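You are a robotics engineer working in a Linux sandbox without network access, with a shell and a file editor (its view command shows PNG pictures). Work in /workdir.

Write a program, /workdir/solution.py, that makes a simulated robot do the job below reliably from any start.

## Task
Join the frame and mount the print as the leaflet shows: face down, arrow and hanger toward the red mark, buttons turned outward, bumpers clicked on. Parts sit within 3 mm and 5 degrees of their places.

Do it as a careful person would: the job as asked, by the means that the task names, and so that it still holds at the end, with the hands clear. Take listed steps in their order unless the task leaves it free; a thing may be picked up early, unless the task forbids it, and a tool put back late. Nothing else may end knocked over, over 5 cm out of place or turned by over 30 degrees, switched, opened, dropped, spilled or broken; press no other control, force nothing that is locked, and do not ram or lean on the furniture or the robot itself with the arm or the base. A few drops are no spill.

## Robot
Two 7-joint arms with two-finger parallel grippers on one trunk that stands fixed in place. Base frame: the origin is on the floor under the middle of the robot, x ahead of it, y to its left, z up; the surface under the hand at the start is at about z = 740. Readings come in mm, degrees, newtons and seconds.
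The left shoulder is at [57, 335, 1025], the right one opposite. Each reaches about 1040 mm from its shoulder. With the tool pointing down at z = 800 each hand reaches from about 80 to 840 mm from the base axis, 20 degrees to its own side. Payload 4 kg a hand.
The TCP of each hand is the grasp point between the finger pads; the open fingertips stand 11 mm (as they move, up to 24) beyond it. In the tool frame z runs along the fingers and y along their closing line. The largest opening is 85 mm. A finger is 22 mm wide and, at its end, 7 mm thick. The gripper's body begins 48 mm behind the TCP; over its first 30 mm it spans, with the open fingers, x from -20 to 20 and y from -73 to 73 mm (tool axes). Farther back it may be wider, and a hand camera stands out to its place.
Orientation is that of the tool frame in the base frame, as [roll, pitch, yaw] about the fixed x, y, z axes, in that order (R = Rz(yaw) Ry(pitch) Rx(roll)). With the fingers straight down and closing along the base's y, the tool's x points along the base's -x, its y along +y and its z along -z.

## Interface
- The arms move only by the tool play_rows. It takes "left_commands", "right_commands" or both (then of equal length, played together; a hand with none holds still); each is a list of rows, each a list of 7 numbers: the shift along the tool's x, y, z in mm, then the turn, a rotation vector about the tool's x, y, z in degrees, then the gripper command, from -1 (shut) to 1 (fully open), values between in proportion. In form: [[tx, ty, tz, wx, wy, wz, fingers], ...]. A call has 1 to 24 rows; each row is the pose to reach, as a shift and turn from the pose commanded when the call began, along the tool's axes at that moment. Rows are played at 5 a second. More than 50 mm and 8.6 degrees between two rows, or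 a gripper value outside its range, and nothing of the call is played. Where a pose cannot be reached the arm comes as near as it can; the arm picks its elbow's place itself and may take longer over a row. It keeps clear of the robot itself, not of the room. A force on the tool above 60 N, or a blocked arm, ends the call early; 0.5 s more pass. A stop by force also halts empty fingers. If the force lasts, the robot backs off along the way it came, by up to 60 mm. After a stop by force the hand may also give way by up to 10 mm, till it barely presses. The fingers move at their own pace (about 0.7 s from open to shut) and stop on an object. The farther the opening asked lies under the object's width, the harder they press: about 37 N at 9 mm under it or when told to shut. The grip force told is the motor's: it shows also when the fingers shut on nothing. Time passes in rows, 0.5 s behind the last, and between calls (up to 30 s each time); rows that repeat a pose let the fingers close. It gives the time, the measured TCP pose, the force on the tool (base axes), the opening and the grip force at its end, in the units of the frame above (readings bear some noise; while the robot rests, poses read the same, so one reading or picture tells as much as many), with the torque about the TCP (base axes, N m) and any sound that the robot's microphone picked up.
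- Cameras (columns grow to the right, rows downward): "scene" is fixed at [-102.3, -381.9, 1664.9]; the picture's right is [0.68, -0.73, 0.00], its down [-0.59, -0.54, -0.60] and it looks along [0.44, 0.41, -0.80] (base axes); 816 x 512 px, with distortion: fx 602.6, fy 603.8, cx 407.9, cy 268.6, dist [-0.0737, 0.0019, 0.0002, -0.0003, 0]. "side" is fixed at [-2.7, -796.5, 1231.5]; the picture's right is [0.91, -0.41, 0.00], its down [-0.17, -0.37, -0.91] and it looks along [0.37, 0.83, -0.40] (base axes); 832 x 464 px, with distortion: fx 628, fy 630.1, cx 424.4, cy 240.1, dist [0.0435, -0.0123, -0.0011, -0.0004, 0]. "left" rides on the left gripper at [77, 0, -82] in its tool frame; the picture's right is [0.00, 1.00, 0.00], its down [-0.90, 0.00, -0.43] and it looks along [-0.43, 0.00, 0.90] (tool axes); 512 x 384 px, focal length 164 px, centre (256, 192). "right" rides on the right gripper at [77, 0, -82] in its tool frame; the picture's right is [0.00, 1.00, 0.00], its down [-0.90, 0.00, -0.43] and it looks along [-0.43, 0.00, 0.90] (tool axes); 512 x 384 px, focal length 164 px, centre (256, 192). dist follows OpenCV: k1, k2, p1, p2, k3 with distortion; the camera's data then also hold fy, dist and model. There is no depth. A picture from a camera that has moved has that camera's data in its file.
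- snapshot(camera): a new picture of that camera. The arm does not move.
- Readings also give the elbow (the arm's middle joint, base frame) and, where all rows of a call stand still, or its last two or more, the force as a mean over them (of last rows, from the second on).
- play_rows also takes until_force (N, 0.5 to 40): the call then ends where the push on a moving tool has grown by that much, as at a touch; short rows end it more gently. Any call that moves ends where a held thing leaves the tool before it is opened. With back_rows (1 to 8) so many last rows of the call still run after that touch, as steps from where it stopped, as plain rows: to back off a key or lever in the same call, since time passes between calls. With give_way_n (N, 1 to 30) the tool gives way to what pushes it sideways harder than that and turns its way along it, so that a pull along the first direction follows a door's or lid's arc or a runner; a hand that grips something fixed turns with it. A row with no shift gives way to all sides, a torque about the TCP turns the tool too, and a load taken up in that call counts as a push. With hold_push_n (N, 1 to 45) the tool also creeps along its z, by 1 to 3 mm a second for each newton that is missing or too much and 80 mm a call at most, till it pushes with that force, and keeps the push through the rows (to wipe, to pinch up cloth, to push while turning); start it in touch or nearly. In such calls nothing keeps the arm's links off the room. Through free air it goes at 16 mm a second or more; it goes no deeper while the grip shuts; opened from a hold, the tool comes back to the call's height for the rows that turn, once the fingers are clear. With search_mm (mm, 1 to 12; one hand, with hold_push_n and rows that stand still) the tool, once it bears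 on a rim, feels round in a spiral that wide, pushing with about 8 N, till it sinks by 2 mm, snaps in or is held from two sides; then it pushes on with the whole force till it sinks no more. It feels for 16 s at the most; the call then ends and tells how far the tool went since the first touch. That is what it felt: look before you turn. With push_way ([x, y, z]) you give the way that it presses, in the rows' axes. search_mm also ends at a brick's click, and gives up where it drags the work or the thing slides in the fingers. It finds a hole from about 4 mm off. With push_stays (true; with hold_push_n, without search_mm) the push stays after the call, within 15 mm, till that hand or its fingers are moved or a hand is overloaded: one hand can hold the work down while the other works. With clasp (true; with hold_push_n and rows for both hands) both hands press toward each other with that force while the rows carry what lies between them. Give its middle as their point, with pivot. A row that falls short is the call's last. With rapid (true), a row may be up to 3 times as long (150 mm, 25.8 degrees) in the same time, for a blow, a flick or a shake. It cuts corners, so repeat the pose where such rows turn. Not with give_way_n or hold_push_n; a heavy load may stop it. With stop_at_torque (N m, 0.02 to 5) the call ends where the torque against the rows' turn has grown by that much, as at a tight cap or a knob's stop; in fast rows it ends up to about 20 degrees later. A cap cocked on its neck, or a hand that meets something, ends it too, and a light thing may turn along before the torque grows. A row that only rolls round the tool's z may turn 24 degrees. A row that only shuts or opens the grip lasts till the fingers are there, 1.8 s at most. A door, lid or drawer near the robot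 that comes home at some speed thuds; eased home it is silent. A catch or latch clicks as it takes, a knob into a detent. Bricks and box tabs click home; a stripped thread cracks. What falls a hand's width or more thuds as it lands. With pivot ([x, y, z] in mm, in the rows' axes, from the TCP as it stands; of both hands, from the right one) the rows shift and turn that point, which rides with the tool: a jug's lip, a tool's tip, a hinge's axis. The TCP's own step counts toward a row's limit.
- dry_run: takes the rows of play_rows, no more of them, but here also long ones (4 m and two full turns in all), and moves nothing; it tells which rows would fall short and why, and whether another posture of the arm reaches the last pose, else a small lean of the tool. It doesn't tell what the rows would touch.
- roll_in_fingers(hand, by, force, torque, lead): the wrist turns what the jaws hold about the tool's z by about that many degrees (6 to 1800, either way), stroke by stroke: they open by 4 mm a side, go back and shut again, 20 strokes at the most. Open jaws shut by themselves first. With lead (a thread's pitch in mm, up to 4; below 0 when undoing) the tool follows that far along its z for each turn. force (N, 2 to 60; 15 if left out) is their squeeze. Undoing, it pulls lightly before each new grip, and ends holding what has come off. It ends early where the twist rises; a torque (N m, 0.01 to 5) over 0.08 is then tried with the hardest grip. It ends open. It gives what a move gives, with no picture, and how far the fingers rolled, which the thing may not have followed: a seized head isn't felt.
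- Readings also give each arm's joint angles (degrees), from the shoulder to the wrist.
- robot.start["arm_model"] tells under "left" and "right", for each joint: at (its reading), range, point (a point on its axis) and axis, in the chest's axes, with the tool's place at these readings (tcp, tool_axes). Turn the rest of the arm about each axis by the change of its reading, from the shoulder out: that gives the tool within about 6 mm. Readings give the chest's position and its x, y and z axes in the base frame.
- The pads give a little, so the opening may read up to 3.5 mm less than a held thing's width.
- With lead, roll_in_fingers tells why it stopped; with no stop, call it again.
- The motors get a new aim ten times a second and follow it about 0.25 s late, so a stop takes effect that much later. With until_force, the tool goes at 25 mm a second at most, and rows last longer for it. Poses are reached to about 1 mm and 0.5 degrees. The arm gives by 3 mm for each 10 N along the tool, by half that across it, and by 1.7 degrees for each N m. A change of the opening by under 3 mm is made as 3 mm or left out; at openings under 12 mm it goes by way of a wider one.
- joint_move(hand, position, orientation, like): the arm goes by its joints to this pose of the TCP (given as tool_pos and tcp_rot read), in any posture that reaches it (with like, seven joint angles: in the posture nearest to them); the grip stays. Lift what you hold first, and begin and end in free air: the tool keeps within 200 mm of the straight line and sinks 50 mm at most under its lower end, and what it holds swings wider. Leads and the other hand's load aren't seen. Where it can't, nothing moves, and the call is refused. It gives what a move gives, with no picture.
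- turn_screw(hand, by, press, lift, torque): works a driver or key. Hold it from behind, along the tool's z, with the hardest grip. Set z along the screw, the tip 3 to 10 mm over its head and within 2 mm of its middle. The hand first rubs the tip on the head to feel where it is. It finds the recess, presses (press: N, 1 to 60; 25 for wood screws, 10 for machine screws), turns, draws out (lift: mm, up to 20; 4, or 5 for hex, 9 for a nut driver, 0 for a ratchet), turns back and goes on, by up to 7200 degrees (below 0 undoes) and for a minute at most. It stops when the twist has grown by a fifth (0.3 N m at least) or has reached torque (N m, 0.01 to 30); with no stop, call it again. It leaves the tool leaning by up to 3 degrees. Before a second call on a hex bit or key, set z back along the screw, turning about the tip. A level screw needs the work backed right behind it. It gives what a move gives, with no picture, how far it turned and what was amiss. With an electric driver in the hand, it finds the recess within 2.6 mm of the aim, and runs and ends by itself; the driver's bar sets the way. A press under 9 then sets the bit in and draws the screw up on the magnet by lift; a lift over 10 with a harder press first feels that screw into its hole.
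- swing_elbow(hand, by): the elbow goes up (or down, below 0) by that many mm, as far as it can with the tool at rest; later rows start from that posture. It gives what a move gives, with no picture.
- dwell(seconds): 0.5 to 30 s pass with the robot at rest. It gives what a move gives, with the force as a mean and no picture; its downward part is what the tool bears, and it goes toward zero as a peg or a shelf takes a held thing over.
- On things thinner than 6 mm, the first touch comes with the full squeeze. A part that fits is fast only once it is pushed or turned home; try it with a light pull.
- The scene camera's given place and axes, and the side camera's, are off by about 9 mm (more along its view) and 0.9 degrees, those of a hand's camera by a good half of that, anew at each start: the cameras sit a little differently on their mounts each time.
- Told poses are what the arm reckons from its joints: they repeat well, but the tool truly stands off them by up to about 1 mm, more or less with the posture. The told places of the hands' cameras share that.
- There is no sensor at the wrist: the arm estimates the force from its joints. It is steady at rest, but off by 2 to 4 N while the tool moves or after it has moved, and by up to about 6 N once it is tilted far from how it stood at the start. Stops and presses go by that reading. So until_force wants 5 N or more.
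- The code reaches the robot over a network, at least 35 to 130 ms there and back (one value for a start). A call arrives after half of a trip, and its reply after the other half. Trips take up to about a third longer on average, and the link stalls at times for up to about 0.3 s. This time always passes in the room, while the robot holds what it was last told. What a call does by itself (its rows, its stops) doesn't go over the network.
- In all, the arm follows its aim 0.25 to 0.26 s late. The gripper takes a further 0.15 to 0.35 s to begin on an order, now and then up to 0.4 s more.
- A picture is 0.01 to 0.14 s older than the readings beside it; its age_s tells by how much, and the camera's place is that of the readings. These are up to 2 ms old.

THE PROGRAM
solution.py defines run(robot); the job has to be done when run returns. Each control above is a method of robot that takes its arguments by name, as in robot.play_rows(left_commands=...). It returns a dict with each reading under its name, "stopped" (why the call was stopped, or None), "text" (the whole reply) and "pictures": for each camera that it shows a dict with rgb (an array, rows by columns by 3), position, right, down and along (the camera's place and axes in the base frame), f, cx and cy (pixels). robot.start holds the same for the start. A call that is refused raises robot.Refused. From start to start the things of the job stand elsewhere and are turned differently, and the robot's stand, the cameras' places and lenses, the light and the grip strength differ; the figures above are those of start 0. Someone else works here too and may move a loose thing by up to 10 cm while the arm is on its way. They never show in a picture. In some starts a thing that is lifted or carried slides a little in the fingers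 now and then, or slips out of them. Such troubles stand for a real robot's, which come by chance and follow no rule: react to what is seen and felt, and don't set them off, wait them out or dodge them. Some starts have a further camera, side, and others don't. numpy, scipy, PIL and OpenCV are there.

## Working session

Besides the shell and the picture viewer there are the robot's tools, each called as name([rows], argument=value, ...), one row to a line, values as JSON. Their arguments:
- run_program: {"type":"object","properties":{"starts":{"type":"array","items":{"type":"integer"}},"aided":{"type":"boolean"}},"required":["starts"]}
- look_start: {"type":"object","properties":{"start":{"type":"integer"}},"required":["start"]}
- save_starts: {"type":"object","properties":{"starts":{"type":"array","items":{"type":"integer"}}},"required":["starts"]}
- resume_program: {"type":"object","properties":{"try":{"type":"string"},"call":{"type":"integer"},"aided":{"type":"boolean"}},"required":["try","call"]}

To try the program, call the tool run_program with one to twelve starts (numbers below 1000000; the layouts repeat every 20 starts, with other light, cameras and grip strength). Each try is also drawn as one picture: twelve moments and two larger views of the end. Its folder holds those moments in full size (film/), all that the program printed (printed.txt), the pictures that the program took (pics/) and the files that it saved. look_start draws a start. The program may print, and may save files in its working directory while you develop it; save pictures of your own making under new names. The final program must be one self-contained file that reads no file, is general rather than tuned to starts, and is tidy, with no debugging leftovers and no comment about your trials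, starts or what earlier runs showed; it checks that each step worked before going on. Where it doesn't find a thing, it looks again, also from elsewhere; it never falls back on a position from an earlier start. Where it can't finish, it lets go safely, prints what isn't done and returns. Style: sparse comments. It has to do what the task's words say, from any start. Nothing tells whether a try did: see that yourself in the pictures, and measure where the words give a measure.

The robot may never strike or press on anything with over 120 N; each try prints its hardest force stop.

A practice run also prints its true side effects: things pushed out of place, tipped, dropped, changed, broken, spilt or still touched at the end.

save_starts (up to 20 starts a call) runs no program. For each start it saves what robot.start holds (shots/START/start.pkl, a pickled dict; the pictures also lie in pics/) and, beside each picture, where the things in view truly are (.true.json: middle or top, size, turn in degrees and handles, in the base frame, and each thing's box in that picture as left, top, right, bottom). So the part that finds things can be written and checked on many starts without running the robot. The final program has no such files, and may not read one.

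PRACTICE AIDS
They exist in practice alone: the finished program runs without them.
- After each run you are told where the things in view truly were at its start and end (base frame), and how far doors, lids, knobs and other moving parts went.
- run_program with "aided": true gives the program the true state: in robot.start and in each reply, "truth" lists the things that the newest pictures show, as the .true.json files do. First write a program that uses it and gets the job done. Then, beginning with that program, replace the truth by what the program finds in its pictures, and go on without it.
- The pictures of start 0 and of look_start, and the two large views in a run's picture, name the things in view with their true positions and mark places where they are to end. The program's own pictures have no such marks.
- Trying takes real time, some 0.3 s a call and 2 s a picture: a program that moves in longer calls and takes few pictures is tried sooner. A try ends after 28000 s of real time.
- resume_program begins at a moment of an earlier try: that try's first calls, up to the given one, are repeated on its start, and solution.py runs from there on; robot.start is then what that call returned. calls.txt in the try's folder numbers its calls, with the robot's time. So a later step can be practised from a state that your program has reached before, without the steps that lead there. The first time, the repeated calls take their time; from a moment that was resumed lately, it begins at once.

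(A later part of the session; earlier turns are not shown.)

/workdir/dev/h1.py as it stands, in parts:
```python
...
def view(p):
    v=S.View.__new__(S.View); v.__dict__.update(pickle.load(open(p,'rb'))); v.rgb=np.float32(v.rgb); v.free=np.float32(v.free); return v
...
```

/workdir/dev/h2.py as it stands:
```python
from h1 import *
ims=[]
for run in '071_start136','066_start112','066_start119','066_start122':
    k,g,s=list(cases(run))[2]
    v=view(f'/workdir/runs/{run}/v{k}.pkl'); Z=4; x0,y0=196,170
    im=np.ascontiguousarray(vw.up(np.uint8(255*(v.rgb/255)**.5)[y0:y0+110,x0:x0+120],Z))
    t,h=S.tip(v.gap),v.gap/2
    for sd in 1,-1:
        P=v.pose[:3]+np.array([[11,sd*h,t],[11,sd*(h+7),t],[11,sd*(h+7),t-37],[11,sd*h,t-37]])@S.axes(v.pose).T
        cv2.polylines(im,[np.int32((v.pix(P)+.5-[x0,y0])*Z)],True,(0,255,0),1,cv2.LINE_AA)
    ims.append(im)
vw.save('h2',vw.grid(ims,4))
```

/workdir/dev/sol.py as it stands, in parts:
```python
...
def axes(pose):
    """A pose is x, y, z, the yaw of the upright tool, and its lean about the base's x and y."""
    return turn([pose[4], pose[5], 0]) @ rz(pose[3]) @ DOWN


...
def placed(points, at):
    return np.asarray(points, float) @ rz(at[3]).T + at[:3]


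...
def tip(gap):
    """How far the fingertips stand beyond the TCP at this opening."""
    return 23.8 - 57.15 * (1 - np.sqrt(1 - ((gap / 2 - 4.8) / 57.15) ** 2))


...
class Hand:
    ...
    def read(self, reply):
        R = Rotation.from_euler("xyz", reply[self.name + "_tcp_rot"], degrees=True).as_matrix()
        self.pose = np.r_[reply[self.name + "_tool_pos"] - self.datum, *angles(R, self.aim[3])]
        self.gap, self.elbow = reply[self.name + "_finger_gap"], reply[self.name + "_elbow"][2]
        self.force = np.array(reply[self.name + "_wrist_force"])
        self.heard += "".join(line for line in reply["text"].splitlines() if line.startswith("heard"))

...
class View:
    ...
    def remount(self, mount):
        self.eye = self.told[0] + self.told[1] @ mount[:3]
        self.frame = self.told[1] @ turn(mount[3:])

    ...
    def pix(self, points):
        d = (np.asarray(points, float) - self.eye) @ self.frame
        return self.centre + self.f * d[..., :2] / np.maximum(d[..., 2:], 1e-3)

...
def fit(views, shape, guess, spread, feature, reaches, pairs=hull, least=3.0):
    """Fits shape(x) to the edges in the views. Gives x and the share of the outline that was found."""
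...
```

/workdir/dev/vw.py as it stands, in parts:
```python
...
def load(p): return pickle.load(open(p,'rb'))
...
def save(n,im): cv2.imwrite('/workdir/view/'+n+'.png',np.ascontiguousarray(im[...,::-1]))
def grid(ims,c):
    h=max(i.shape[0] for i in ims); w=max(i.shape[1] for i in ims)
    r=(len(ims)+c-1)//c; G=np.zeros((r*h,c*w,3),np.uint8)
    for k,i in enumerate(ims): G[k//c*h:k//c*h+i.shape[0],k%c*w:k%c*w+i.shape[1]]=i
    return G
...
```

resume_program(try="071_start136", call=168, aided=true)

```text
start 136: the program ran to its end; ended at 1136 s after 583 calls; force stops 0; side effects: none; picture: runs/074_start136/film.png
truly, at the start (base frame, mm): long moulding middle [565.0, -250.0, 761.0], turned -90.0 degrees; long moulding middle [408.0, -286.0, 761.0], turned 93.0 degrees; short moulding middle [485.0, -319.0, 761.0], turned 104.0 degrees; short moulding middle [287.0, -254.0, 761.0], turned 119.0 degrees; butterfly key middle [310.0, 163.0, 758.0], turned -91.0 degrees; butterfly key middle [310.0, 200.0, 758.0], turned 90.0 degrees; butterfly key middle [328.0, -25.0, 758.0], turned 65.0 degrees; butterfly key middle [302.0, -80.0, 758.0], turned -90.0 degrees; acrylic sheet middle [302.0, 345.0, 817.0], turned -90.0 degrees; large window mount middle [388.0, 345.0, 817.0], turned -90.0 degrees; river print middle [473.0, 345.0, 817.0], turned 90.0 degrees; buttoned back middle [557.0, 345.0, 817.0], turned -90.0 degrees; wall bumper middle [312.0, 73.0, 757.0], turned -109.0 degrees; wall bumper middle [302.0, 25.0, 757.0], turned -90.0 degrees; upper right frame button middle [554.0, 303.0, 871.0], turned to -0.0 degrees (shut 90.0, open 0.0); right frame button middle [555.0, 266.0, 815.0], turned to -0.0 degrees (shut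 90.0, open 0.0)
truly, at the end (base frame, mm): long moulding middle [390.0, 51.0, 771.0], turned -90.0 degrees; long moulding middle [544.0, 52.0, 771.0], turned 90.0 degrees; short moulding middle [467.0, 153.0, 771.0], turned -180.0 degrees; short moulding middle [304.0, -264.0, 761.0], turned -62.0 degrees; butterfly key middle [310.0, 163.0, 758.0], turned -91.0 degrees; butterfly key middle [310.0, 200.0, 758.0], turned 90.0 degrees; butterfly key middle [328.0, -25.0, 758.0], turned 65.0 degrees; butterfly key middle [302.0, -80.0, 758.0], turned -90.0 degrees; acrylic sheet middle [302.0, 345.0, 817.0], turned -90.0 degrees; large window mount middle [389.0, 345.0, 817.0], turned -90.0 degrees; river print middle [473.0, 345.0, 817.0], turned 90.0 degrees; buttoned back middle [557.0, 345.0, 817.0], turned -90.0 degrees; wall bumper middle [312.0, 73.0, 757.0], turned -109.0 degrees; wall bumper middle [302.0, 25.0, 757.0], turned -90.0 degrees; upper left frame button middle [552.0, 384.0, 871.0], turned to -0.0 degrees (shut 90.0, open 0.0); upper right frame button middle [552.0, 304.0, 871.0], turned to -0.0 degrees (shut 90.0, open 0.0)
truly, parts that move: upper right frame button turns from 90 (shut) to 0 (open) degrees: -0 at the start, -0 to -0 on the way, -0 at the end; right frame button turns from 90 (shut) to 0 (open) degrees: -0 at the start, -0 to -0 on the way, -0 at the end; upper left frame button turns from 90 (shut) to 0 (open) degrees: -0 at the start, -0 to -0 on the way, -0 at the end
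o 3 pick 0.1 seen 2.6 true [  0.5  -2.7 -22. ] 0 rise -0.1
o -3 pick -0.0 seen 4.3 true [  1.08  -3.51 -23.8 ] 1 rise -0.4
o 0 pick 0.0 seen 4.5 true [  1.29  -3.3  -21.4 ] 0 rise -0.1
o 4 pick -0.2 seen 4.1 true [  1.18  -3.71 -21.1 ] 0 rise -0.2
o -4 pick -0.3 seen 3.9 true [  1.4  -3.7 -20.5] 0 rise -0.1
o 2 pick 0.3 seen 4.7 true [  1.7  -3.6 -21.3] 0 rise -0.2
o -2 pick -0.4 seen 4.0 true [  0.7  -3.2 -21.6] 0 rise -0.2
o 5 pick -0.7 seen 4.2 true [  0.49  -3.4  -20.3 ] 0 rise 3.5
o -5 pick 0.0 seen 4.6 true [  1.29  -3.5  -21.1 ] 0 rise -0.1
o 6.5 pick -0.7 seen 3.8 true [  0.71  -3.9  -21.6 ] 0 rise 4.7
```

```bash
cd /workdir && cp dev/final_v1.py solution.py; L=runs/074_start136/log.txt; grep -E "^(mitre|middle)" $L | awk '/^mitre/{printf "(%.1f %.1f) ",$2,$3} /^middle/{printf "-> %.1f\n",$2}'; awk '/^held/{c++} c==8' $L | head -22 | sed -E 's/ q \[.*//; s/ el [0-9]+//; s/ T \[[^]]*\]//' | cut -c1-170; sed -i "s/if l.startswith('held') and l.count('\[')==2:/if l.startswith('held [') and l.count('[')==2 and ',' not in l:/" dev/h1.py; cd dev; python3 h2.py
```

```text
(3.1 -5.0) (-2.8 1.0) -> -2.8
(3.8 1.1) (1.4 -1.3) -> 3.8
(4.0 -1.5) (-2.2 -0.1) -> 0.2
(3.0 -4.4) (-3.3 1.5) -> -3.1
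(3.8 1.1) (-2.5 -2.5) -> 2.5
(3.1 -2.8) (-3.7 1.1) -> -2.3
(4.0 0.4) (-2.7 -1.7) -> 1.7
(3.7 -6.3) (-3.8 0.5) -> -3.4
(4.3 1.1) (-2.8 -4.8) -> 3.7
(3.6 -7.3) (-4.1 -0.4) -> -3.7
held [ -0.67 -0.34 -11.2 -179.95] [ 4.19 0.14 -10.34 -179.86 -1.06] 0.9420289855072463
#590 r [ 466.77 50.03 830. -180.23 0. 0. ] err [-0.17 -0.83 0.3 -0.07 0. 0.1 ] gap 27.9 F [-0.7 0.6 1.7]
#591 r [ 472.39 -63.84 818.2 -180.08 0. 0. ] err [-0.59 0.44 -0.5 -0.33 0.1 0.2 ] gap 27.9 F [0.7 0.7 1.9]
#592 r [ 472.39 -63.84 803.2 -180.08 0. 0. ] err [ 0.21 -0.56 -0.2 0.17 -0.2 -0.3 ] gap 27.9 F [-1.1 -0.5 2.7] {'until_force': 8}
#593 r [ 476.39 -63.83 803.2 -180.08 0. 0. ] err [ 0.91 -0.07 0.1 0.17 -0.2 -0.3 ] gap 27.9 F [-1.6 -0.2 1.9] {'bears': True}
#594 r [ 476.38 -53.83 803.2 -180.08 0. 0. ] err [-0.48 -6.77 -0.1 -0.33 -0.5 -0.2 ] gap 27.9 F [-1.2 -1.8 1.9] {'until_force': 6} TOUCH
#595 r [ 476.38 -53.83 803.2 -180.08 0. 0. ] err [-0.28 -7.27 -0.6 -0.12 0.1 -0. ] gap 27.9 F [-2.7 -2.8 1.1] {'until_force': 6} TOUCH
mitre 3.7157070801591274 -6.254298211793584
#596 r [ 476.1 -63.83 803.2 -180.08 0. 0. ] err [ 0.9 1.03 0.3 0.28 0.5 -0.1 ] gap 27.9 F [-2. -1.2 0.9] {'bears': True}
#597 r [ 468.39 -63.84 803.2 -180.08 0. 0. ] err [ 1.21 0.94 0.8 0.38 0.5 -0.2 ] gap 27.9 F [ 0.3 -1.5 0.6] {'bears': True}
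#598 r [ 468.38 -53.84 803.2 -180.08 0. 0. ] err [ 0.22 -0.46 0.2 0.18 0.4 -0.1 ] gap 27.9 F [-1.5 -3.8 0.6] {'until_force': 6}
mitre -3.7761335629288055 0.5251768592657363
#599 r [ 468.61 -63.84 803.2 -180.08 0. 0. ] err [ 0.59 0.64 -0.1 0.38 0.1 0. ] gap 27.9 F [ 0. -0.6 0.8] {'bears': True}
middle -3.419950776914499
#600 r [ 468.96 -59.84 803.2 -180.08 0. 0. ] err [0.04 0.14 0.4 0.38 0.2 0. ] gap 27.9 F [-0.2 -2.3 0.2] {'bears': True}
#601 r [ 468.95 -51.84 803.2 -180.08 0. 0. ] err [-0.15 -2.06 0. -0.02 -0.1 0.1 ] gap 27.9 F [-3.4 -6.2 2.3] {'bears': True}
#602 r [ 468.95 -51.84 790.2 -180.08 0. 0. ] err [-1.25 -1.16 5.9 -0.03 -0.2 -0.3 ] gap 27.9 F [-1.5 -2.8 2.7] {'until_force': 10} TOUCH
#603 r [ 468.95 -51.84 790.2 -180.08 0. 0. ] err [-1.05 -1.36 5.9 0.08 -0.1 0. ] gap 27.9 F [-1.9 -3.8 2. ] {'until_force': 10} TOUCH
#604 r [ 467.9 -53.2 796.1 -180. -0.1 0. ] err [-0.1 0.1 0. 0. 0. 0. ] gap 42.0 F [ 0.1 -1.2 2.1] {'bears': True}
#605 r [ 467.9 -53.2 828.6 -180.08 0. 0. ] err [1.6 1.1 0.3 0.07 0.5 0.3 ] gap 42.0 F [-1.1 -1. 0.3]
#606 r [ 466.89 -54.97 828.6 -180.08 0. 0. ] err [ 1.11 1.67 -0.4 0.07 0.6 0.3 ] gap 42.0 F [-0.7 -0.6 0.4]
#607 r [ 466.89 -54.97 828.6 -180.08 0. 0. ] err [ 1.11 1.57 -0.4 0.07 0.5 0.3 ] gap 0.0 F [-0.8 -0.6 0.4] {'bears': True}
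```

View /workdir/view/h2.png

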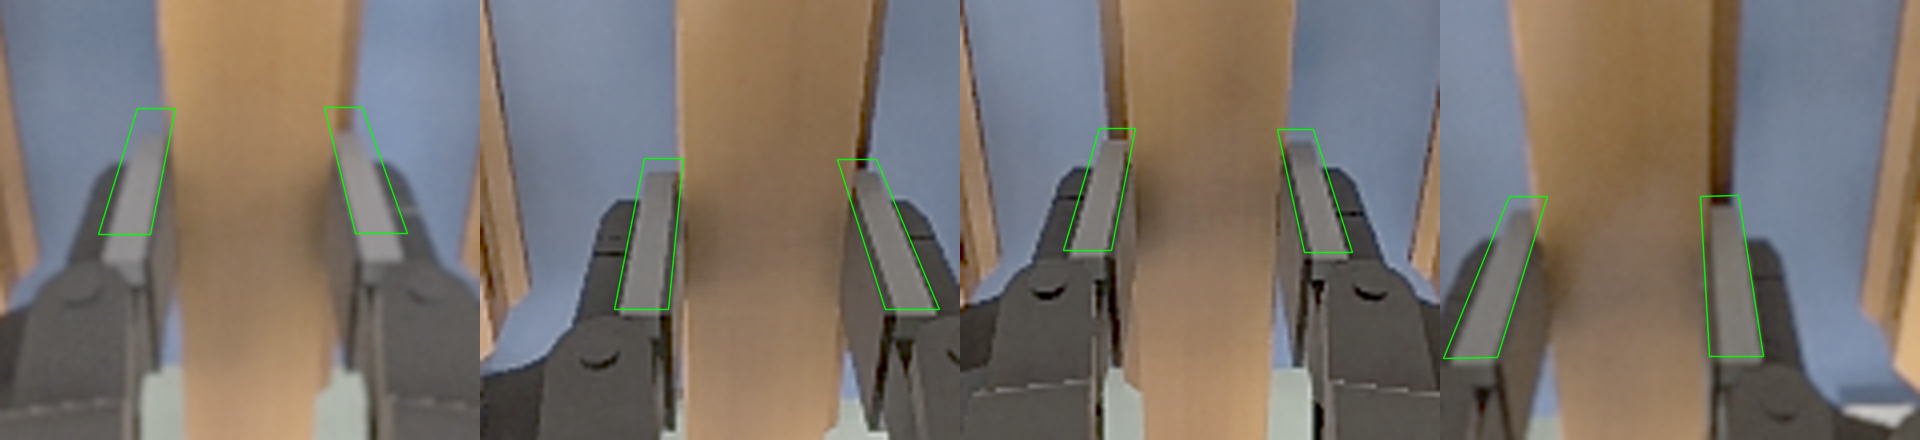

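```bash
cd /workdir/dev && cat > h3.py <<'E'
from h1 import *
from functools import partial
from scipy.optimize import least_squares
for run in '071_start136','066_start112','066_start119':
    L=open(f'/workdir/runs/{run}/log.txt').read().split('\n')
    i=next(k for k,l in enumerate(L) if l.startswith('right ['))
    ks=[int(l.split()[1]) for l in L[:i] if l.startswith('VIEW')][-5:]
    jig,mount=[np.array(x.split(),float) for x in re.findall(r'\[([^]]*)\]',L[i])[:2]]
    vs=[view(f'/workdir/runs/{run}/v{k}.pkl') for k in ks]
    print(run,ks,jig,mount)
    for v in vs:
        v.remount(mount)
        x,sh=S.fit([v],partial(S.placed,S.BRACKETS),jig,[5,5,5,1],S.pale,(3,2,2),S.BRACKET_LINKS)
        print('   ',v.pose,'jig off',x-jig,round(sh,2))
    for sp in ([8,8,10,.8,.8,.8],[30,30,30,5,5,5]):
        def shape(x):
            for v in vs: v.remount(x[4:])
            return S.placed(S.BRACKETS,x)
        x,sh=S.fit(vs,shape,np.r_[jig,mount],[30,30,.01,5,*sp],S.pale,(3,2,2,2),S.BRACKET_LINKS); print('   refit',x,round(sh,3))
E
python3 h3.py; grep -E "^#(1[0-9]|2[0-9]) " ../runs/071_start136/log.txt | cut -c1-130 | head -14
```

```text
071_start136 [3, 4, 5, 6, 7] [466.77  50.03 770.     0.06] [-1.08  9.82  1.15 -0.42 -0.27  0.31]
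    [453.2   33.19 858.03 -90.2    0.2   -0.4 ] jig off [-0.02  0.28  0.01  0.05] 1.0
    [ 436.39   50.45  858.03 -179.9     0.2    -0.2 ] jig off [ 0.02 -0.13 -0.05 -0.01] 1.0
    [470.84  50.38 857.63  -0.3    0.2   -0.1 ] jig off [0.03 0.09 0.01 0.01] 1.0
    [480.86 170.49 928.36  -0.2   -0.1    0.1 ] jig off [ 0.09 -0.37 -0.2   0.02] 1.0
    [480.96 -69.11 928.06  -0.2   -0.1    0.1 ] jig off [ 0.12  0.29 -0.38 -0.02] 1.0
   refit [466.77  50.03 770.     0.06  -1.07   9.83   1.15  -0.42  -0.27   0.3 ] 0.998
   refit [466.77  50.03 770.     0.06  -1.07   9.83   1.15  -0.42  -0.27   0.3 ] 0.998
066_start112 [3, 4, 5, 6, 7] [466.8  100.04 770.    -0.01] [-7.71  2.13  5.4   0.3   0.12 -0.12]
    [465.54  88.19 859.33 -89.8    0.2    0.3 ] jig off [ 0.1  -0.23 -0.   -0.04] 1.0
    [ 445.76  109.27  859.23 -179.8     0.1     0.1 ] jig off [ 0.01  0.13 -0.06 -0.01] 1.0
    [485.71 108.79 859.23  -0.2   -0.1    0.2 ] jig off [-0.12 -0.08  0.03  0.01] 0.99
    [468.21 193.82 929.43  -0.1   -0.1    0.2 ] jig off [0.02 0.19 0.12 0.02] 1.0
    [496.24  -9.89 929.23  -0.1    0.1   -0.1 ] jig off [0.01 0.16 0.04 0.01] 1.0
   refit [466.8  100.04 770.    -0.01  -7.71   2.13   5.4    0.3    0.12  -0.12] 0.998
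   refit [466.8  100.04 770.    -0.01  -7.71   2.13   5.4    0.3    0.12  -0.12] 0.998
066_start119 [3, 4, 5, 6, 7] [467.18  50.03 770.    -0.04] [-0.97  6.91 -5.81  0.22 -0.15 -0.22]
    [462.33  31.44 858.76 -90.2    0.1   -0.  ] jig off [-0.03 -0.08 -0.09 -0.01] 1.0
    [ 443.61   51.42  859.07 -180.1     0.2     0.2 ] jig off [ 0.06  0.14  0.01 -0.05] 1.0
    [482.3   51.06 858.8   -0.4    0.    -0.  ] jig off [ 0.03 -0.01  0.06 -0.01] 1.0
    [492.16 171.23 928.66   0.1   -0.     0.1 ] jig off [-0.05  0.    0.    0.04] 1.0
    [492.26 -68.97 929.16   0.1   -0.     0.1 ] jig off [-0.04  0.26 -0.09  0.01] 1.0
   refit [467.18  50.03 770.    -0.04  -0.97   6.91  -5.81   0.22  -0.15  -0.23] 1.0
   refit [467.18  50.03 770.    -0.04  -0.97   6.91  -5.81   0.22  -0.15  -0.23] 1.0
#10 r [453.27 51.12 809.6 -90. 0. 0. ] err [-0.47 0.18 0.7 0.2 -0.1 0.1 ] gap 85.2 el 1309 F [-0.9 0.4 1.9] T [ 0.06 -0.34 0.1 ] q
#11 r [453.13 51.18 809.81 -89.94 -0.03 0.03] err [-0.73 -0.28 0.09 0.14 -0.17 0.07] gap 0.0 el 1309 F [-1.3 0.2 1.7] T [-0.14 -0.
#12 r [453.27 51.12 778.6 -90. -0. -0. ] err [-0.87 -0.12 7.2 0.2 -0.2 0.2 ] gap 0.0 el 1297 F [-1.5 -0.2 3.1] T [-0.11 -0.31 0.01
#13 r [453.27 51.12 778.6 -90. 0. 0. ] err [-0.57 0.28 7.2 0.2 -0.1 0.1 ] gap 0.0 el 1297 F [-1.4 0.4 2. ] T [-0.09 -0.16 0.17] {'
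#14 r [452.7 51.4 860. -90. 0. 0. ] err [-0.5 -1.4 -0.4 -0.3 0.3 -0.2] gap 0.0 el 1332 F [-0.4 -0.5 0.9] T [-0.16 -0.15 0.1 ] q [ 
#15 r [453.27 31.12 860. -90. 0. 0. ] err [-0.27 -0.52 -0.1 -0.2 0.2 -0.4 ] gap 85.2 el 1339 F [-0.8 0.7 0.4] T [-0.35 -0.25 0.08]
#18 r [ 433.27 51.12 860. -180. 0. 0. ] err [ 0.23 0.38 -0.1 -0.1 0.2 -0.2 ] gap 85.2 el 1346 F [-0.2 -1.8 1.5] T [ 0.21 -0.32 0.1
#22 r [473.27 51.12 860. -0. -0. 0. ] err [-0.07 -0.12 -0.6 -0.1 0.2 -0.1 ] gap 85.2 el 1295 F [-3.6 0.5 1.3] T [-0.02 -0.69 0.05]
#25 r [483.27 171.12 930. 0. 0. 0. ] err [ 0.33 -0.22 -0.4 -0.2 -0.3 0.2 ] gap 85.2 el 1242 F [-1.3 0.1 1.4] T [-0.12 -0.36 -0.03]
#28 r [483.27 -68.88 930. 0. 0. 0. ] err [-0.07 0.08 -0.1 -0.2 -0. 0. ] gap 85.2 el 1355 F [-0.9 0. 1.7] T [ 0.04 -0.2 0.11] q [ 6
```

```bash
cd /workdir/dev && cat > h4.py <<'E'
from h1 import *
ims=[]
for run,ks in ('071_start136',(3,18,19,31)),('066_start112',(3,18,19,22)):
  for k in ks:
    v=view(f'/workdir/runs/{run}/v{k}.pkl'); Z=4; x0,y0=116,185
    im=np.ascontiguousarray(vw.up(np.uint8(255*(v.rgb/255)**.5)[y0:y0+110,x0:x0+110],Z))
    t,h=S.tip(v.gap),v.gap/2
    for sd in 1,-1:
        P=v.pose[:3]+np.array([[11,sd*h,t],[11,sd*(h+7),t],[11,sd*(h+7),t-37],[11,sd*h,t-37]])@S.axes(v.pose).T
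        cv2.polylines(im,[np.int32((v.pix(P)+.5-[x0,y0])*Z)],True,(0,255,0),1,cv2.LINE_AA)
    cv2.putText(im,f'{run[-3:]} v{k}',(5,20),0,.6,(255,255,0),2)
    ims.append(im); print(run,k,v.pose,v.gap,(v.eye-v.told[0])@v.told[1])
vw.save('h2',vw.grid(ims,4))
E
python3 h4.py
```

```text
071_start136 3 [453.2   33.19 858.03 -90.2    0.2   -0.4 ] 85.2 [0. 0. 0.]
071_start136 18 [ 437.65 -268.46  958.66  -89.9     0.1     0.2 ] 85.2 [-1.08  9.82  1.15]
071_start136 19 [ 411.22 -283.34  838.57  -86.5    -0.2    -0.01] 85.2 [-1.09  9.82  1.15]
071_start136 31 [467.42 -52.9  928.2  -89.9    0.    -0.2 ] 85.2 [-1.09  9.82  1.15]
066_start112 3 [465.54  88.19 859.33 -89.8    0.2    0.3 ] 84.9 [0. 0. 0.]
066_start112 18 [ 437.83 -220.19  959.17  -90.     -0.2    -0.3 ] 84.9 [-7.71  2.13  5.4 ]
066_start112 19 [ 410.57 -180.91  839.33 -264.1    -0.21    0.08] 84.9 [-7.71  2.13  5.4 ]
066_start112 22 [ 561.74 -198.69  838.87  -90.     -0.2    -0.1 ] 84.9 [-7.71  2.13  5.4 ]
```

View /workdir/view/h2.png

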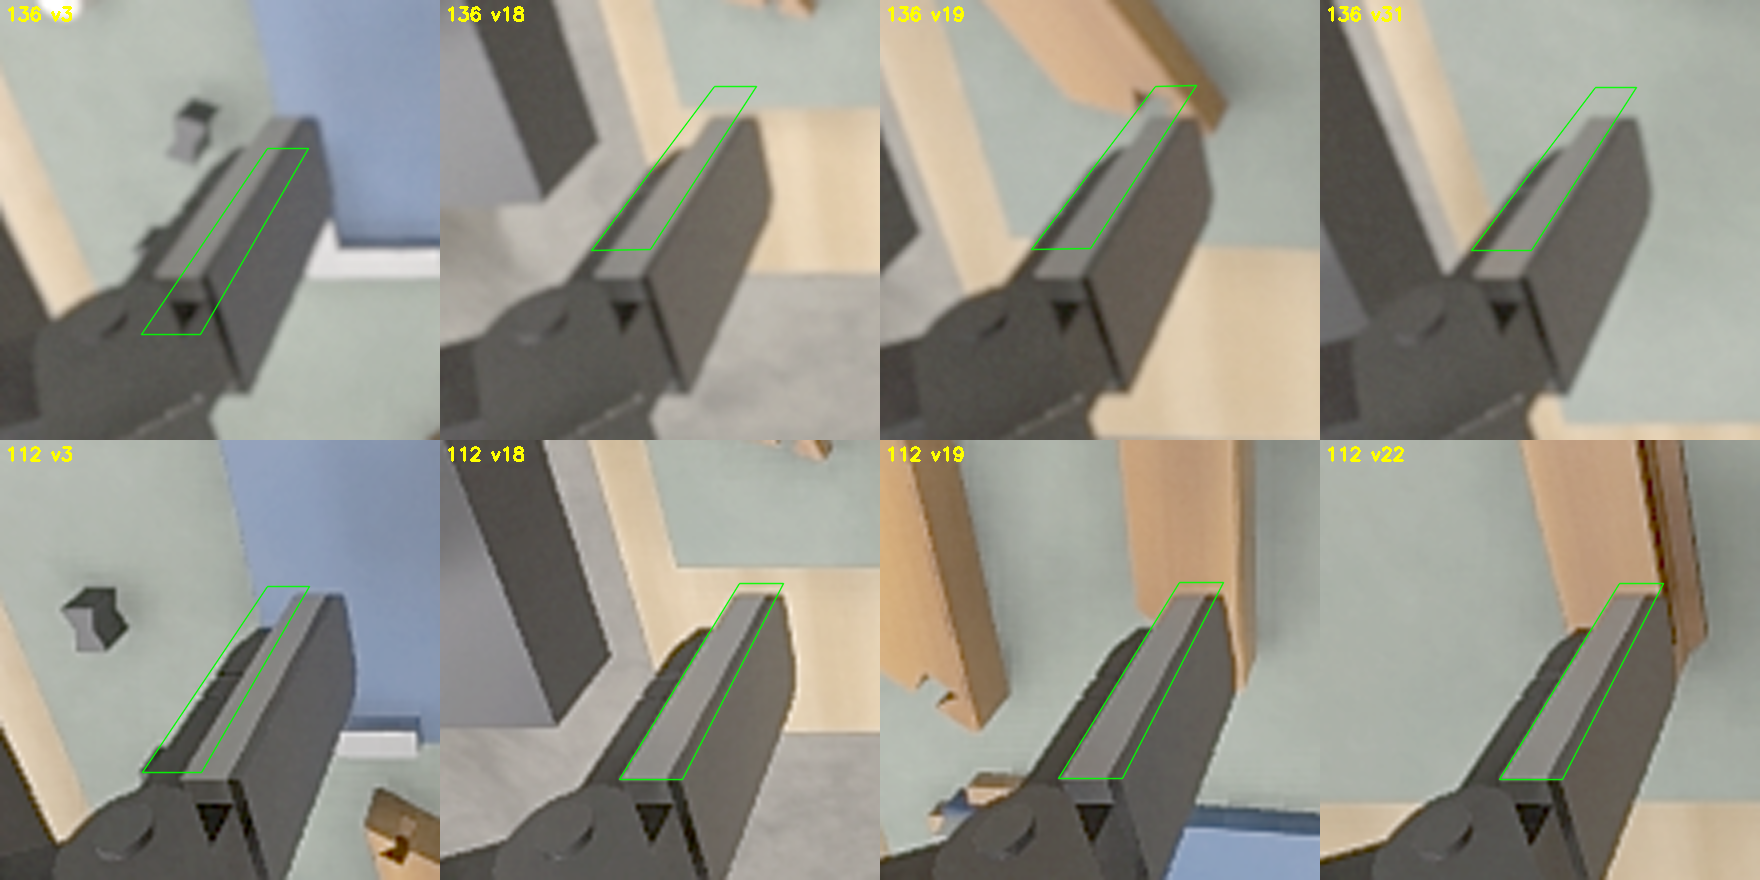

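```bash
cd /workdir/dev && cat > h5.py <<'E'
from h1 import *
import glob
for d in sorted(glob.glob('/workdir/runs/06[36]_*')+['/workdir/runs/071_start136']):
    last={}; out={'right':[],'left':[]}
    for l in open(d+'/log.txt'):
        b=re.findall(r'\[([^]]*)\]',l)
        if l.startswith('#'):
            last[l.split()[1]]=np.array(b[0].split(),float)+np.array(b[1].split(),float)
        if l.startswith('VIEW'):
            n=l.split()[2]; p=np.array(b[0].split(),float)
            if n[0] in last: out[n].append(S.axes(p).T@(p[:3]-last[n[0]][:3]))
    print(d[-8:],*[f'{n} {np.median(o,0)} mad {np.median(np.abs(o-np.median(o,0)),0).max():.2f}' for n,o in out.items()])
E
python3 h5.py; cd ..; grep -n "77\b\|\.pose\b" solution.py | grep -E "77|view\.pose|v\.pose|views\[.\]\.pose"; ls shots | tr '\n' ' '; python3 - <<'E'
import pickle,glob,numpy as np
from scipy.spatial.transform import Rotation as R
np.set_printoptions(precision=1,suppress=True)
for f in sorted(glob.glob('/workdir/shots/*/start.pkl'),key=lambda f:int(f.split('/')[-2])):
    s=pickle.load(open(f,'rb')); o=[]
    for n in 'right','left':
        M=R.from_euler('xyz',s[n+'_tcp_rot'],degrees=True).as_matrix(); p=s['pictures'][n]
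        o+= [M.T@(np.array(p['position'])-s[n+'_tool_pos']), (M.T@np.array(p['along'])*100)]
    print(f.split('/')[-2],*o)
E
```

```text
start100 right [0.1  0.39 0.67] mad 0.39 left [-0.26 -0.09  0.8 ] mad 0.37
start101 right [-0.34 -0.32  0.56] mad 0.25 left [ 0.01 -0.08  0.77] mad 0.34
start102 right [0.14 0.19 0.6 ] mad 0.27 left [-0.24 -0.01  0.67] mad 0.32
start103 right [0.34 0.38 0.7 ] mad 0.25 left [-0.21  0.03  0.9 ] mad 0.46
start104 right [-0.35 -0.19  0.57] mad 0.30 left [ 0.16 -0.02  0.64] mad 0.23
start105 right [-0.54  0.37  0.6 ] mad 0.33 left [-0.   -0.22  0.75] mad 0.32
start106 right [0.19 0.19 0.65] mad 0.39 left [-0.32  0.22  1.  ] mad 0.33
start107 right [-0.51  0.42  0.7 ] mad 0.26 left [-0.09 -0.27  0.93] mad 0.35
start108 right [ 0.17 -0.25  0.68] mad 0.32 left [-0.13  0.11  0.81] mad 0.27
start109 right [-0.34 -0.24  0.6 ] mad 0.33 left [ 0.17 -0.12  0.94] mad 0.57
start110 right [0.19 0.06 0.5 ] mad 0.29 left [-0.24 -0.16  0.8 ] mad 0.39
start111 right [ 0.18 -0.13  0.56] mad 0.40 left [-0.07  0.27  0.84] mad 0.34
start112 right [0.36 0.01 0.67] mad 0.34 left [-0.3   0.14  0.94] mad 0.28
start113 right [-0.51 -0.48  0.54] mad 0.33 left [ 0.14 -0.07  0.91] mad 0.38
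start114 right [0.06 0.3  0.6 ] mad 0.29 left [-0.14  0.05  0.8 ] mad 0.34
start115 right [0.04 0.37 0.6 ] mad 0.30 left [-0.22 -0.16  0.77] mad 0.27
start116 right [-0.34  0.36  0.59] mad 0.24 left [-0.09 -0.02  0.77] mad 0.35
start117 right [0.05 0.39 0.6 ] mad 0.31 left [-0.34  0.01  0.77] mad 0.35
start118 right [-0.3  -0.3   0.57] mad 0.30 left [ 0.07 -0.07  0.68] mad 0.25
start119 right [0.36 0.27 0.87] mad 0.23 left [-0.12 -0.12  0.77] mad 0.25
start120 right [ 0.29 -0.11  0.57] mad 0.28 left [-0.14  0.18  0.77] mad 0.31
start121 right [-0.44  0.36  0.6 ] mad 0.31 left [ 2.61 -0.2   1.99] mad 0.39
start122 right [0.39 0.19 0.6 ] mad 0.34 left [-0.14  0.16  0.9 ] mad 0.46
start123 right [ 0.1  -0.4   0.59] mad 0.29 left [-0.1   0.18  0.84] mad 0.40
start136 right [2.47 0.15 1.88] mad 0.50 left [ 0.27 -0.35  0.72] mad 0.28
263:        self.pose[:3] = self.told[0] - axes(self.pose) @ [77, 0, -82]
427:    at = np.r_[view.pose[:2], FLOOR, 0]
513:    at, mask = np.r_[view.pose[:2], BOARD + 14, 0], wood(view, jig)
886:        poses = (np.r_[beside(np.r_[point[:2], z, yaw], 77, 0, 0), 0, 0]
948:            views = [self.visit(x + d + 77, 295, 930, 0) for x in (-200, -120, -35, 50)]
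1049:            return placed(placed(moulding(half) @ turn([0, x[4], 0]).T, x), view.pose)
0 1 10 11 12 13 14 15 16 17 18 19 2 20 21 22 23 24 25 26 27 28 29 3 30 31 32 33 34 35 36 37 38 39 4 40 41 42 43 44 45 46 47 48 49 5 50 51 52 53 54 55 56 57 58 59 6 60 61 62 63 64 65 66 67 68 69 7 70 71 72 73 74 75 76 77 78 79 8 80 81 82 83 84 85 86 87 88 89 9 90 91 92 93 94 95 96 97 98 99 0 [ 77.6   0.  -81.5] [-43.1  -0.1  90.2] [ 77.2  -0.  -81.3] [-43.1  -0.   90.2]
1 [ 76.6  -0.7 -81. ] [-43.1  -0.1  90.2] [ 76.6  -0.1 -81.1] [-43.   -0.1  90.3]
2 [ 76.6   0.4 -81.4] [-42.9   0.1  90.3] [ 76.6   0.3 -81. ] [-42.9  -0.   90.3]
3 [ 77.3  -0.4 -81.4] [-43.1   0.1  90.2] [ 77.3  -0.2 -81.2] [-43.    0.1  90.3]
4 [ 76.6   0.2 -81.2] [-43.1   0.1  90.2] [ 76.6   0.4 -80.9] [-43.1   0.   90.2]
5 [ 76.6   0.4 -81.1] [-43.    0.   90.3] [ 76.6   0.4 -81.2] [-43.1   0.1  90.2]
6 [ 76.8  -0.9 -81.4] [-43.   -0.   90.3] [ 77.   -0.4 -81.1] [-43.    0.   90.3]
7 [ 77.   -0.6 -81.2] [-43.1   0.2  90.2] [ 77.4  -0.5 -80.9] [-43.2   0.1  90.2]
8 [ 74.6   0.1 -76.9] [-43.   -0.   90.3] [ 76.7   0.2 -81.1] [-43.    0.1  90.3]
9 [ 77.    0.4 -79.9] [-42.9  -0.1  90.3] [ 77.2   0.3 -81.1] [-42.9  -0.1  90.4]
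10 [ 77.6   0.5 -81.5] [-42.8   0.   90.4] [ 77.1   0.3 -81.2] [-42.8   0.   90.4]
11 [ 77.4  -0.7 -81.1] [-43.1   0.1  90.3] [ 77.2  -0.4 -81.2] [-43.1   0.   90.2]
12 [ 76.5   0.1 -81.6] [-43.1   0.1  90.2] [ 76.6  -0.1 -81.2] [-43.1   0.1  90.2]
13 [ 77.4  -0.2 -81.5] [-43.   -0.   90.3] [ 77.6  -0.3 -80.9] [-43.1   0.1  90.2]
14 [ 77.2   0.5 -81.5] [-43.1  -0.1  90.2] [ 77.2   0.4 -81.3] [-43.   -0.2  90.3]
15 [ 76.3  -0.3 -81.5] [-42.9  -0.   90.3] [ 76.6  -0.2 -81.1] [-43.1  -0.   90.3]
16 [ 76.7  -0.4 -81.3] [-43.   -0.1  90.3] [ 76.4  -0.2 -81. ] [-43.1  -0.2  90.2]
17 [ 75.4   0.  -77.4] [-42.9  -0.   90.3] [ 77.6   0.2 -81. ] [-43.    0.1  90.3]
18 [ 77.6  -0.2 -81.5] [-43.    0.1  90.3] [ 77.4   0.  -80.9] [-43.2   0.1  90.2]
19 [ 76.9  -0.8 -81.2] [-43.1   0.1  90.2] [ 76.9  -0.5 -81. ] [-43.    0.   90.3]
20 [ 76.7   0.1 -81.3] [-43.   -0.1  90.3] [ 76.9   0.8 -81.5] [-43.   -0.   90.3]
21 [ 76.3   0.2 -81.4] [-43.    0.1  90.3] [ 76.7   0.  -81.1] [-43.   -0.   90.3]
22 [ 76.2  -0.2 -81.3] [-43.   -0.1  90.3] [ 76.4  -0.2 -81.3] [-43.   -0.2  90.3]
23 [ 76.3  -0.3 -81.5] [-43.   -0.1  90.3] [ 76.6  -0.4 -81.1] [-43.   -0.   90.3]
24 [ 76.5   0.3 -81.3] [-43.1   0.   90.2] [ 75.9   0.1 -79.9] [-43.1   0.   90.2]
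25 [ 76.6   0.4 -81.1] [-43.    0.1  90.3] [ 76.5   0.2 -81.2] [-42.9   0.   90.3]
26 [ 77.4  -0.7 -81.2] [-43.2  -0.1  90.2] [ 77.1  -0.2 -81.2] [-43.2   0.   90.2]
27 [ 76.7   0.4 -81.5] [-43.1   0.1  90.3] [ 77.9   0.1 -80.4] [-43.    0.2  90.3]
28 [ 76.4  -0.3 -81.2] [-43.   -0.   90.3] [ 76.7  -0.4 -80.9] [-43.1  -0.   90.2]
29 [ 77.   -0.5 -81.3] [-43.1   0.2  90.2] [ 77.2  -0.  -81.2] [-43.1   0.1  90.3]
30 [ 77.2  -0.5 -81.3] [-42.9   0.   90.3] [ 76.9  -0.1 -81.4] [-42.9   0.1  90.3]
31 [ 76.6   0.2 -81.5] [-42.8   0.2  90.4] [ 76.6   0.1 -80.8] [-42.9   0.   90.3]
32 [ 77.3   0.1 -81.2] [-43.2  -0.   90.2] [ 77.2   0.1 -81.3] [-43.1  -0.1  90.2]
33 [ 76.6  -0.5 -81.4] [-43.1   0.1  90.2] [ 76.4  -0.7 -80.8] [-43.1   0.   90.2]
34 [ 77.2   0.3 -81.3] [-43.1  -0.1  90.3] [ 77.3   0.4 -81.2] [-43.1  -0.1  90.2]
35 [ 76.4  -0.3 -81.2] [-43.    0.   90.3] [ 76.4  -0.1 -81.1] [-43.    0.1  90.3]
36 [ 77.3   0.7 -81.3] [-42.8  -0.1  90.4] [ 77.3   0.4 -81.4] [-42.8  -0.   90.4]
37 [ 76.7   0.7 -81.2] [-43.1   0.1  90.2] [ 76.8   0.3 -81.3] [-43.1   0.   90.3]
38 [ 76.8  -0.8 -81.3] [-43.    0.   90.3] [ 76.8  -0.5 -81.3] [-43.    0.   90.3]
39 [ 76.4  -0.5 -81.3] [-43.    0.1  90.3] [ 76.    0.  -80.7] [-43.   -0.1  90.3]
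40 [ 77.3  -0.4 -81.4] [-43.    0.1  90.2] [ 77.1  -0.2 -81.1] [-43.    0.   90.3]
41 [ 77.1   0.2 -80.8] [-43.   -0.1  90.3] [ 77.1   0.1 -81.1] [-43.   -0.   90.3]
42 [ 77.4  -0.2 -81.3] [-43.1  -0.1  90.2] [ 77.3  -0.1 -81. ] [-43.1  -0.1  90.2]
43 [ 76.4  -0.5 -81.3] [-42.8  -0.1  90.4] [ 76.5  -0.4 -81. ] [-42.9  -0.1  90.3]
44 [ 76.8  -0.3 -81.3] [-43.1  -0.2  90.2] [ 77.2  -0.4 -81. ] [-43.1  -0.1  90.2]
45 [ 77.3   0.2 -81.4] [-43.1  -0.1  90.3] [ 77.4   0.4 -80.9] [-43.1  -0.   90.2]
46 [ 76.8   0.5 -81.2] [-42.8  -0.   90.4] [ 76.8   0.5 -81.2] [-42.9   0.   90.3]
47 [ 76.5   0.2 -81.6] [-43.    0.1  90.3] [ 76.7   0.1 -81.3] [-42.9   0.   90.3]
48 [ 77.1   0.7 -81.6] [-43.   -0.1  90.3] [ 76.9   0.8 -81.2] [-43.   -0.2  90.3]
49 [ 76.9   0.6 -81.4] [-43.   -0.   90.3] [ 78.    0.8 -80.4] [-43.1  -0.1  90.2]
50 [ 77.   -0.4 -81.5] [-43.   -0.1  90.3] [ 76.7  -0.4 -81.2] [-43.   -0.1  90.3]
51 [ 77.6  -0.3 -81.6] [-43.   -0.2  90.3] [ 77.5  -0.  -81.4] [-43.1  -0.3  90.2]
52 [ 77.    0.3 -81.2] [-43.   -0.1  90.3] [ 77.    0.7 -81.3] [-43.   -0.   90.3]
53 [ 76.3  -0.3 -81.5] [-42.8   0.2  90.4] [ 76.8  -0.5 -81. ] [-42.8   0.1  90.4]
54 [ 76.7   0.5 -81.4] [-43.1   0.1  90.2] [ 76.3   0.2 -81.5] [-43.   -0.   90.3]
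55 [ 76.7   0.6 -81.5] [-43.1  -0.1  90.3] [ 76.8   0.6 -80.8] [-43.1   0.   90.2]
56 [ 76.5  -0.4 -81.2] [-43.1   0.   90.2] [ 76.5  -0.2 -81.2] [-43.   -0.   90.3]
57 [ 76.9  -0.6 -81.1] [-43.1   0.   90.2] [ 76.7  -0.5 -81.1] [-43.2  -0.1  90.2]
58 [ 76.6   0.4 -81.3] [-43.    0.1  90.3] [ 76.7   0.3 -81.2] [-43.   -0.1  90.3]
59 [ 77.   -0.7 -81.5] [-43.1  -0.1  90.2] [ 76.7  -0.1 -81.1] [-43.1  -0.1  90.2]
60 [ 76.5   0.  -81.3] [-42.9  -0.1  90.3] [ 76.7  -0.2 -81.1] [-42.9  -0.1  90.3]
61 [ 77.1   0.4 -81.3] [-43.    0.2  90.3] [ 76.9   0.4 -81.1] [-43.    0.1  90.3]
62 [ 76.6   0.2 -81.3] [-43.1   0.1  90.2] [ 76.7   0.3 -81.1] [-43.1   0.   90.2]
63 [ 75.    0.5 -77.6] [-42.9   0.1  90.3] [ 76.9   0.3 -81.4] [-42.9   0.1  90.3]
64 [ 76.9   0.  -81.2] [-42.9   0.   90.3] [ 77.5  -0.1 -81.2] [-42.9  -0.1  90.3]
65 [ 76.7  -0.6 -81.6] [-43.   -0.   90.3] [ 77.1  -0.4 -81.3] [-43.1   0.1  90.2]
66 [ 77.4  -0.2 -81.5] [-42.9   0.1  90.3] [ 76.9  -0.3 -81.4] [-42.9   0.1  90.3]
67 [ 76.7  -0.2 -81.1] [-43.    0.   90.3] [ 77.   -0.2 -81. ] [-43.    0.1  90.3]
68 [ 76.2  -0.2 -81.5] [-43.1  -0.1  90.3] [ 76.6  -0.1 -81.1] [-43.1  -0.1  90.2]
69 [ 76.7  -0.3 -81.2] [-43.1  -0.2  90.3] [ 76.9  -0.1 -80.9] [-43.   -0.2  90.3]
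70 [ 77.6  -0.2 -81.4] [-43.2   0.2  90.2] [ 77.5   0.3 -81.2] [-43.2  -0.   90.2]
71 [ 77.4   0.3 -81.1] [-43.1   0.   90.3] [ 77.2   0.2 -80.9] [-43.   -0.1  90.3]
72 [ 77.    0.1 -81.1] [-43.1  -0.   90.2] [ 77.    0.2 -80.9] [-43.2  -0.1  90.2]
73 [ 77.    0.8 -81.3] [-43.    0.1  90.3] [ 77.2   0.3 -81. ] [-43.1   0.2  90.2]
74 [ 77.    0.4 -81.2] [-43.   -0.   90.3] [ 76.    0.4 -79.6] [-43.   -0.1  90.3]
75 [ 76.4  -0.4 -81.1] [-42.9  -0.1  90.3] [ 76.4  -0.4 -81.1] [-42.9  -0.2  90.3]
76 [ 77.3   0.1 -80.9] [-42.9  -0.1  90.3] [ 76.3  -0.2 -78.7] [-42.9  -0.1  90.3]
77 [ 76.8   0.6 -81.3] [-43.    0.1  90.3] [ 76.9   0.6 -81.1] [-43.    0.1  90.3]
78 [ 76.6   0.4 -81.3] [-43.1  -0.2  90.2] [ 76.9   0.6 -81.3] [-43.1  -0.3  90.2]
79 [ 76.8   0.4 -81.3] [-43.2   0.1  90.2] [ 77.    0.5 -80.9] [-43.2   0.1  90.2]
80 [ 76.4   0.1 -81.6] [-43.    0.   90.3] [ 76.5   0.3 -80.9] [-43.1  -0.   90.2]
81 [ 76.5  -0.2 -81.1] [-43.2   0.1  90.2] [ 77.   -0.2 -81.3] [-43.1   0.   90.2]
82 [ 76.5  -0.3 -81.5] [-43.1  -0.1  90.2] [ 76.5  -0.3 -80.9] [-43.1  -0.1  90.2]
83 [ 77.4  -0.4 -81.4] [-43.1   0.   90.2] [ 75.9   0.1 -79. ] [-43.1  -0.   90.2]
84 [ 76.6   0.  -81.2] [-43.   -0.   90.3] [ 76.8   0.  -81.1] [-42.9  -0.1  90.3]
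85 [ 76.3  -0.2 -81.4] [-43.1  -0.2  90.2] [ 76.5  -0.2 -81. ] [-43.2  -0.2  90.2]
86 [ 76.9   0.5 -81.1] [-43.1   0.1  90.2] [ 76.7   0.5 -81. ] [-43.   -0.   90.3]
87 [ 77.4  -0.  -81.4] [-43.1  -0.   90.2] [ 77.1   0.  -81.1] [-43.1  -0.   90.2]
88 [ 77.3  -0.  -81.3] [-43.    0.3  90.3] [ 77.4  -0.3 -81. ] [-43.    0.2  90.3]
89 [ 77.6  -0.3 -81.3] [-42.8  -0.1  90.4] [ 77.5  -0.  -81.1] [-43.   -0.1  90.3]
90 [ 77.4   0.4 -81.3] [-43.2   0.   90.2] [ 77.2   0.2 -81.3] [-43.2   0.   90.2]
91 [ 76.9  -0.5 -81.6] [-43.    0.   90.3] [ 77.1  -0.4 -81.1] [-43.    0.   90.3]
92 [ 76.4  -0.2 -81.1] [-43.1   0.1  90.2] [ 76.7  -0.2 -81.2] [-43.1   0.   90.2]
93 [ 76.3  -0.4 -81.5] [-42.9  -0.   90.3] [ 76.5  -0.3 -81.3] [-43.   -0.1  90.3]
94 [ 76.5  -0.4 -81.4] [-43.    0.1  90.3] [ 76.7  -0.4 -81. ] [-43.    0.1  90.3]
95 [ 76.9  -0.3 -81.1] [-43.1   0.1  90.2] [ 76.8  -0.3 -81.2] [-43.    0.1  90.3]
96 [ 77.3   0.2 -81.3] [-42.9  -0.1  90.3] [ 77.4   0.4 -81.2] [-42.9  -0.1  90.3]
97 [ 76.9  -0.7 -81.7] [-43.    0.2  90.3] [ 76.9  -0.3 -81. ] [-43.    0.2  90.3]
98 [ 76.2   0.  -81.4] [-43.    0.2  90.3] [ 76.3  -0.3 -81.5] [-43.1   0.2  90.2]
99 [ 77.2  -0.4 -81.2] [-43.    0.2  90.3] [ 77.1  -0.3 -81. ] [-43.    0.1  90.3]
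```

save_starts(starts=[136,116,156])

```text
shots/136: start.pkl, pics/000_scene.true.json, pics/000_right.true.json, pics/000_left.true.json, pics/000_side.true.json
shots/116: start.pkl, pics/000_scene.true.json, pics/000_right.true.json, pics/000_left.true.json, pics/000_side.true.json
shots/156: start.pkl, pics/000_scene.true.json, pics/000_right.true.json, pics/000_left.true.json, pics/000_side.true.json
```

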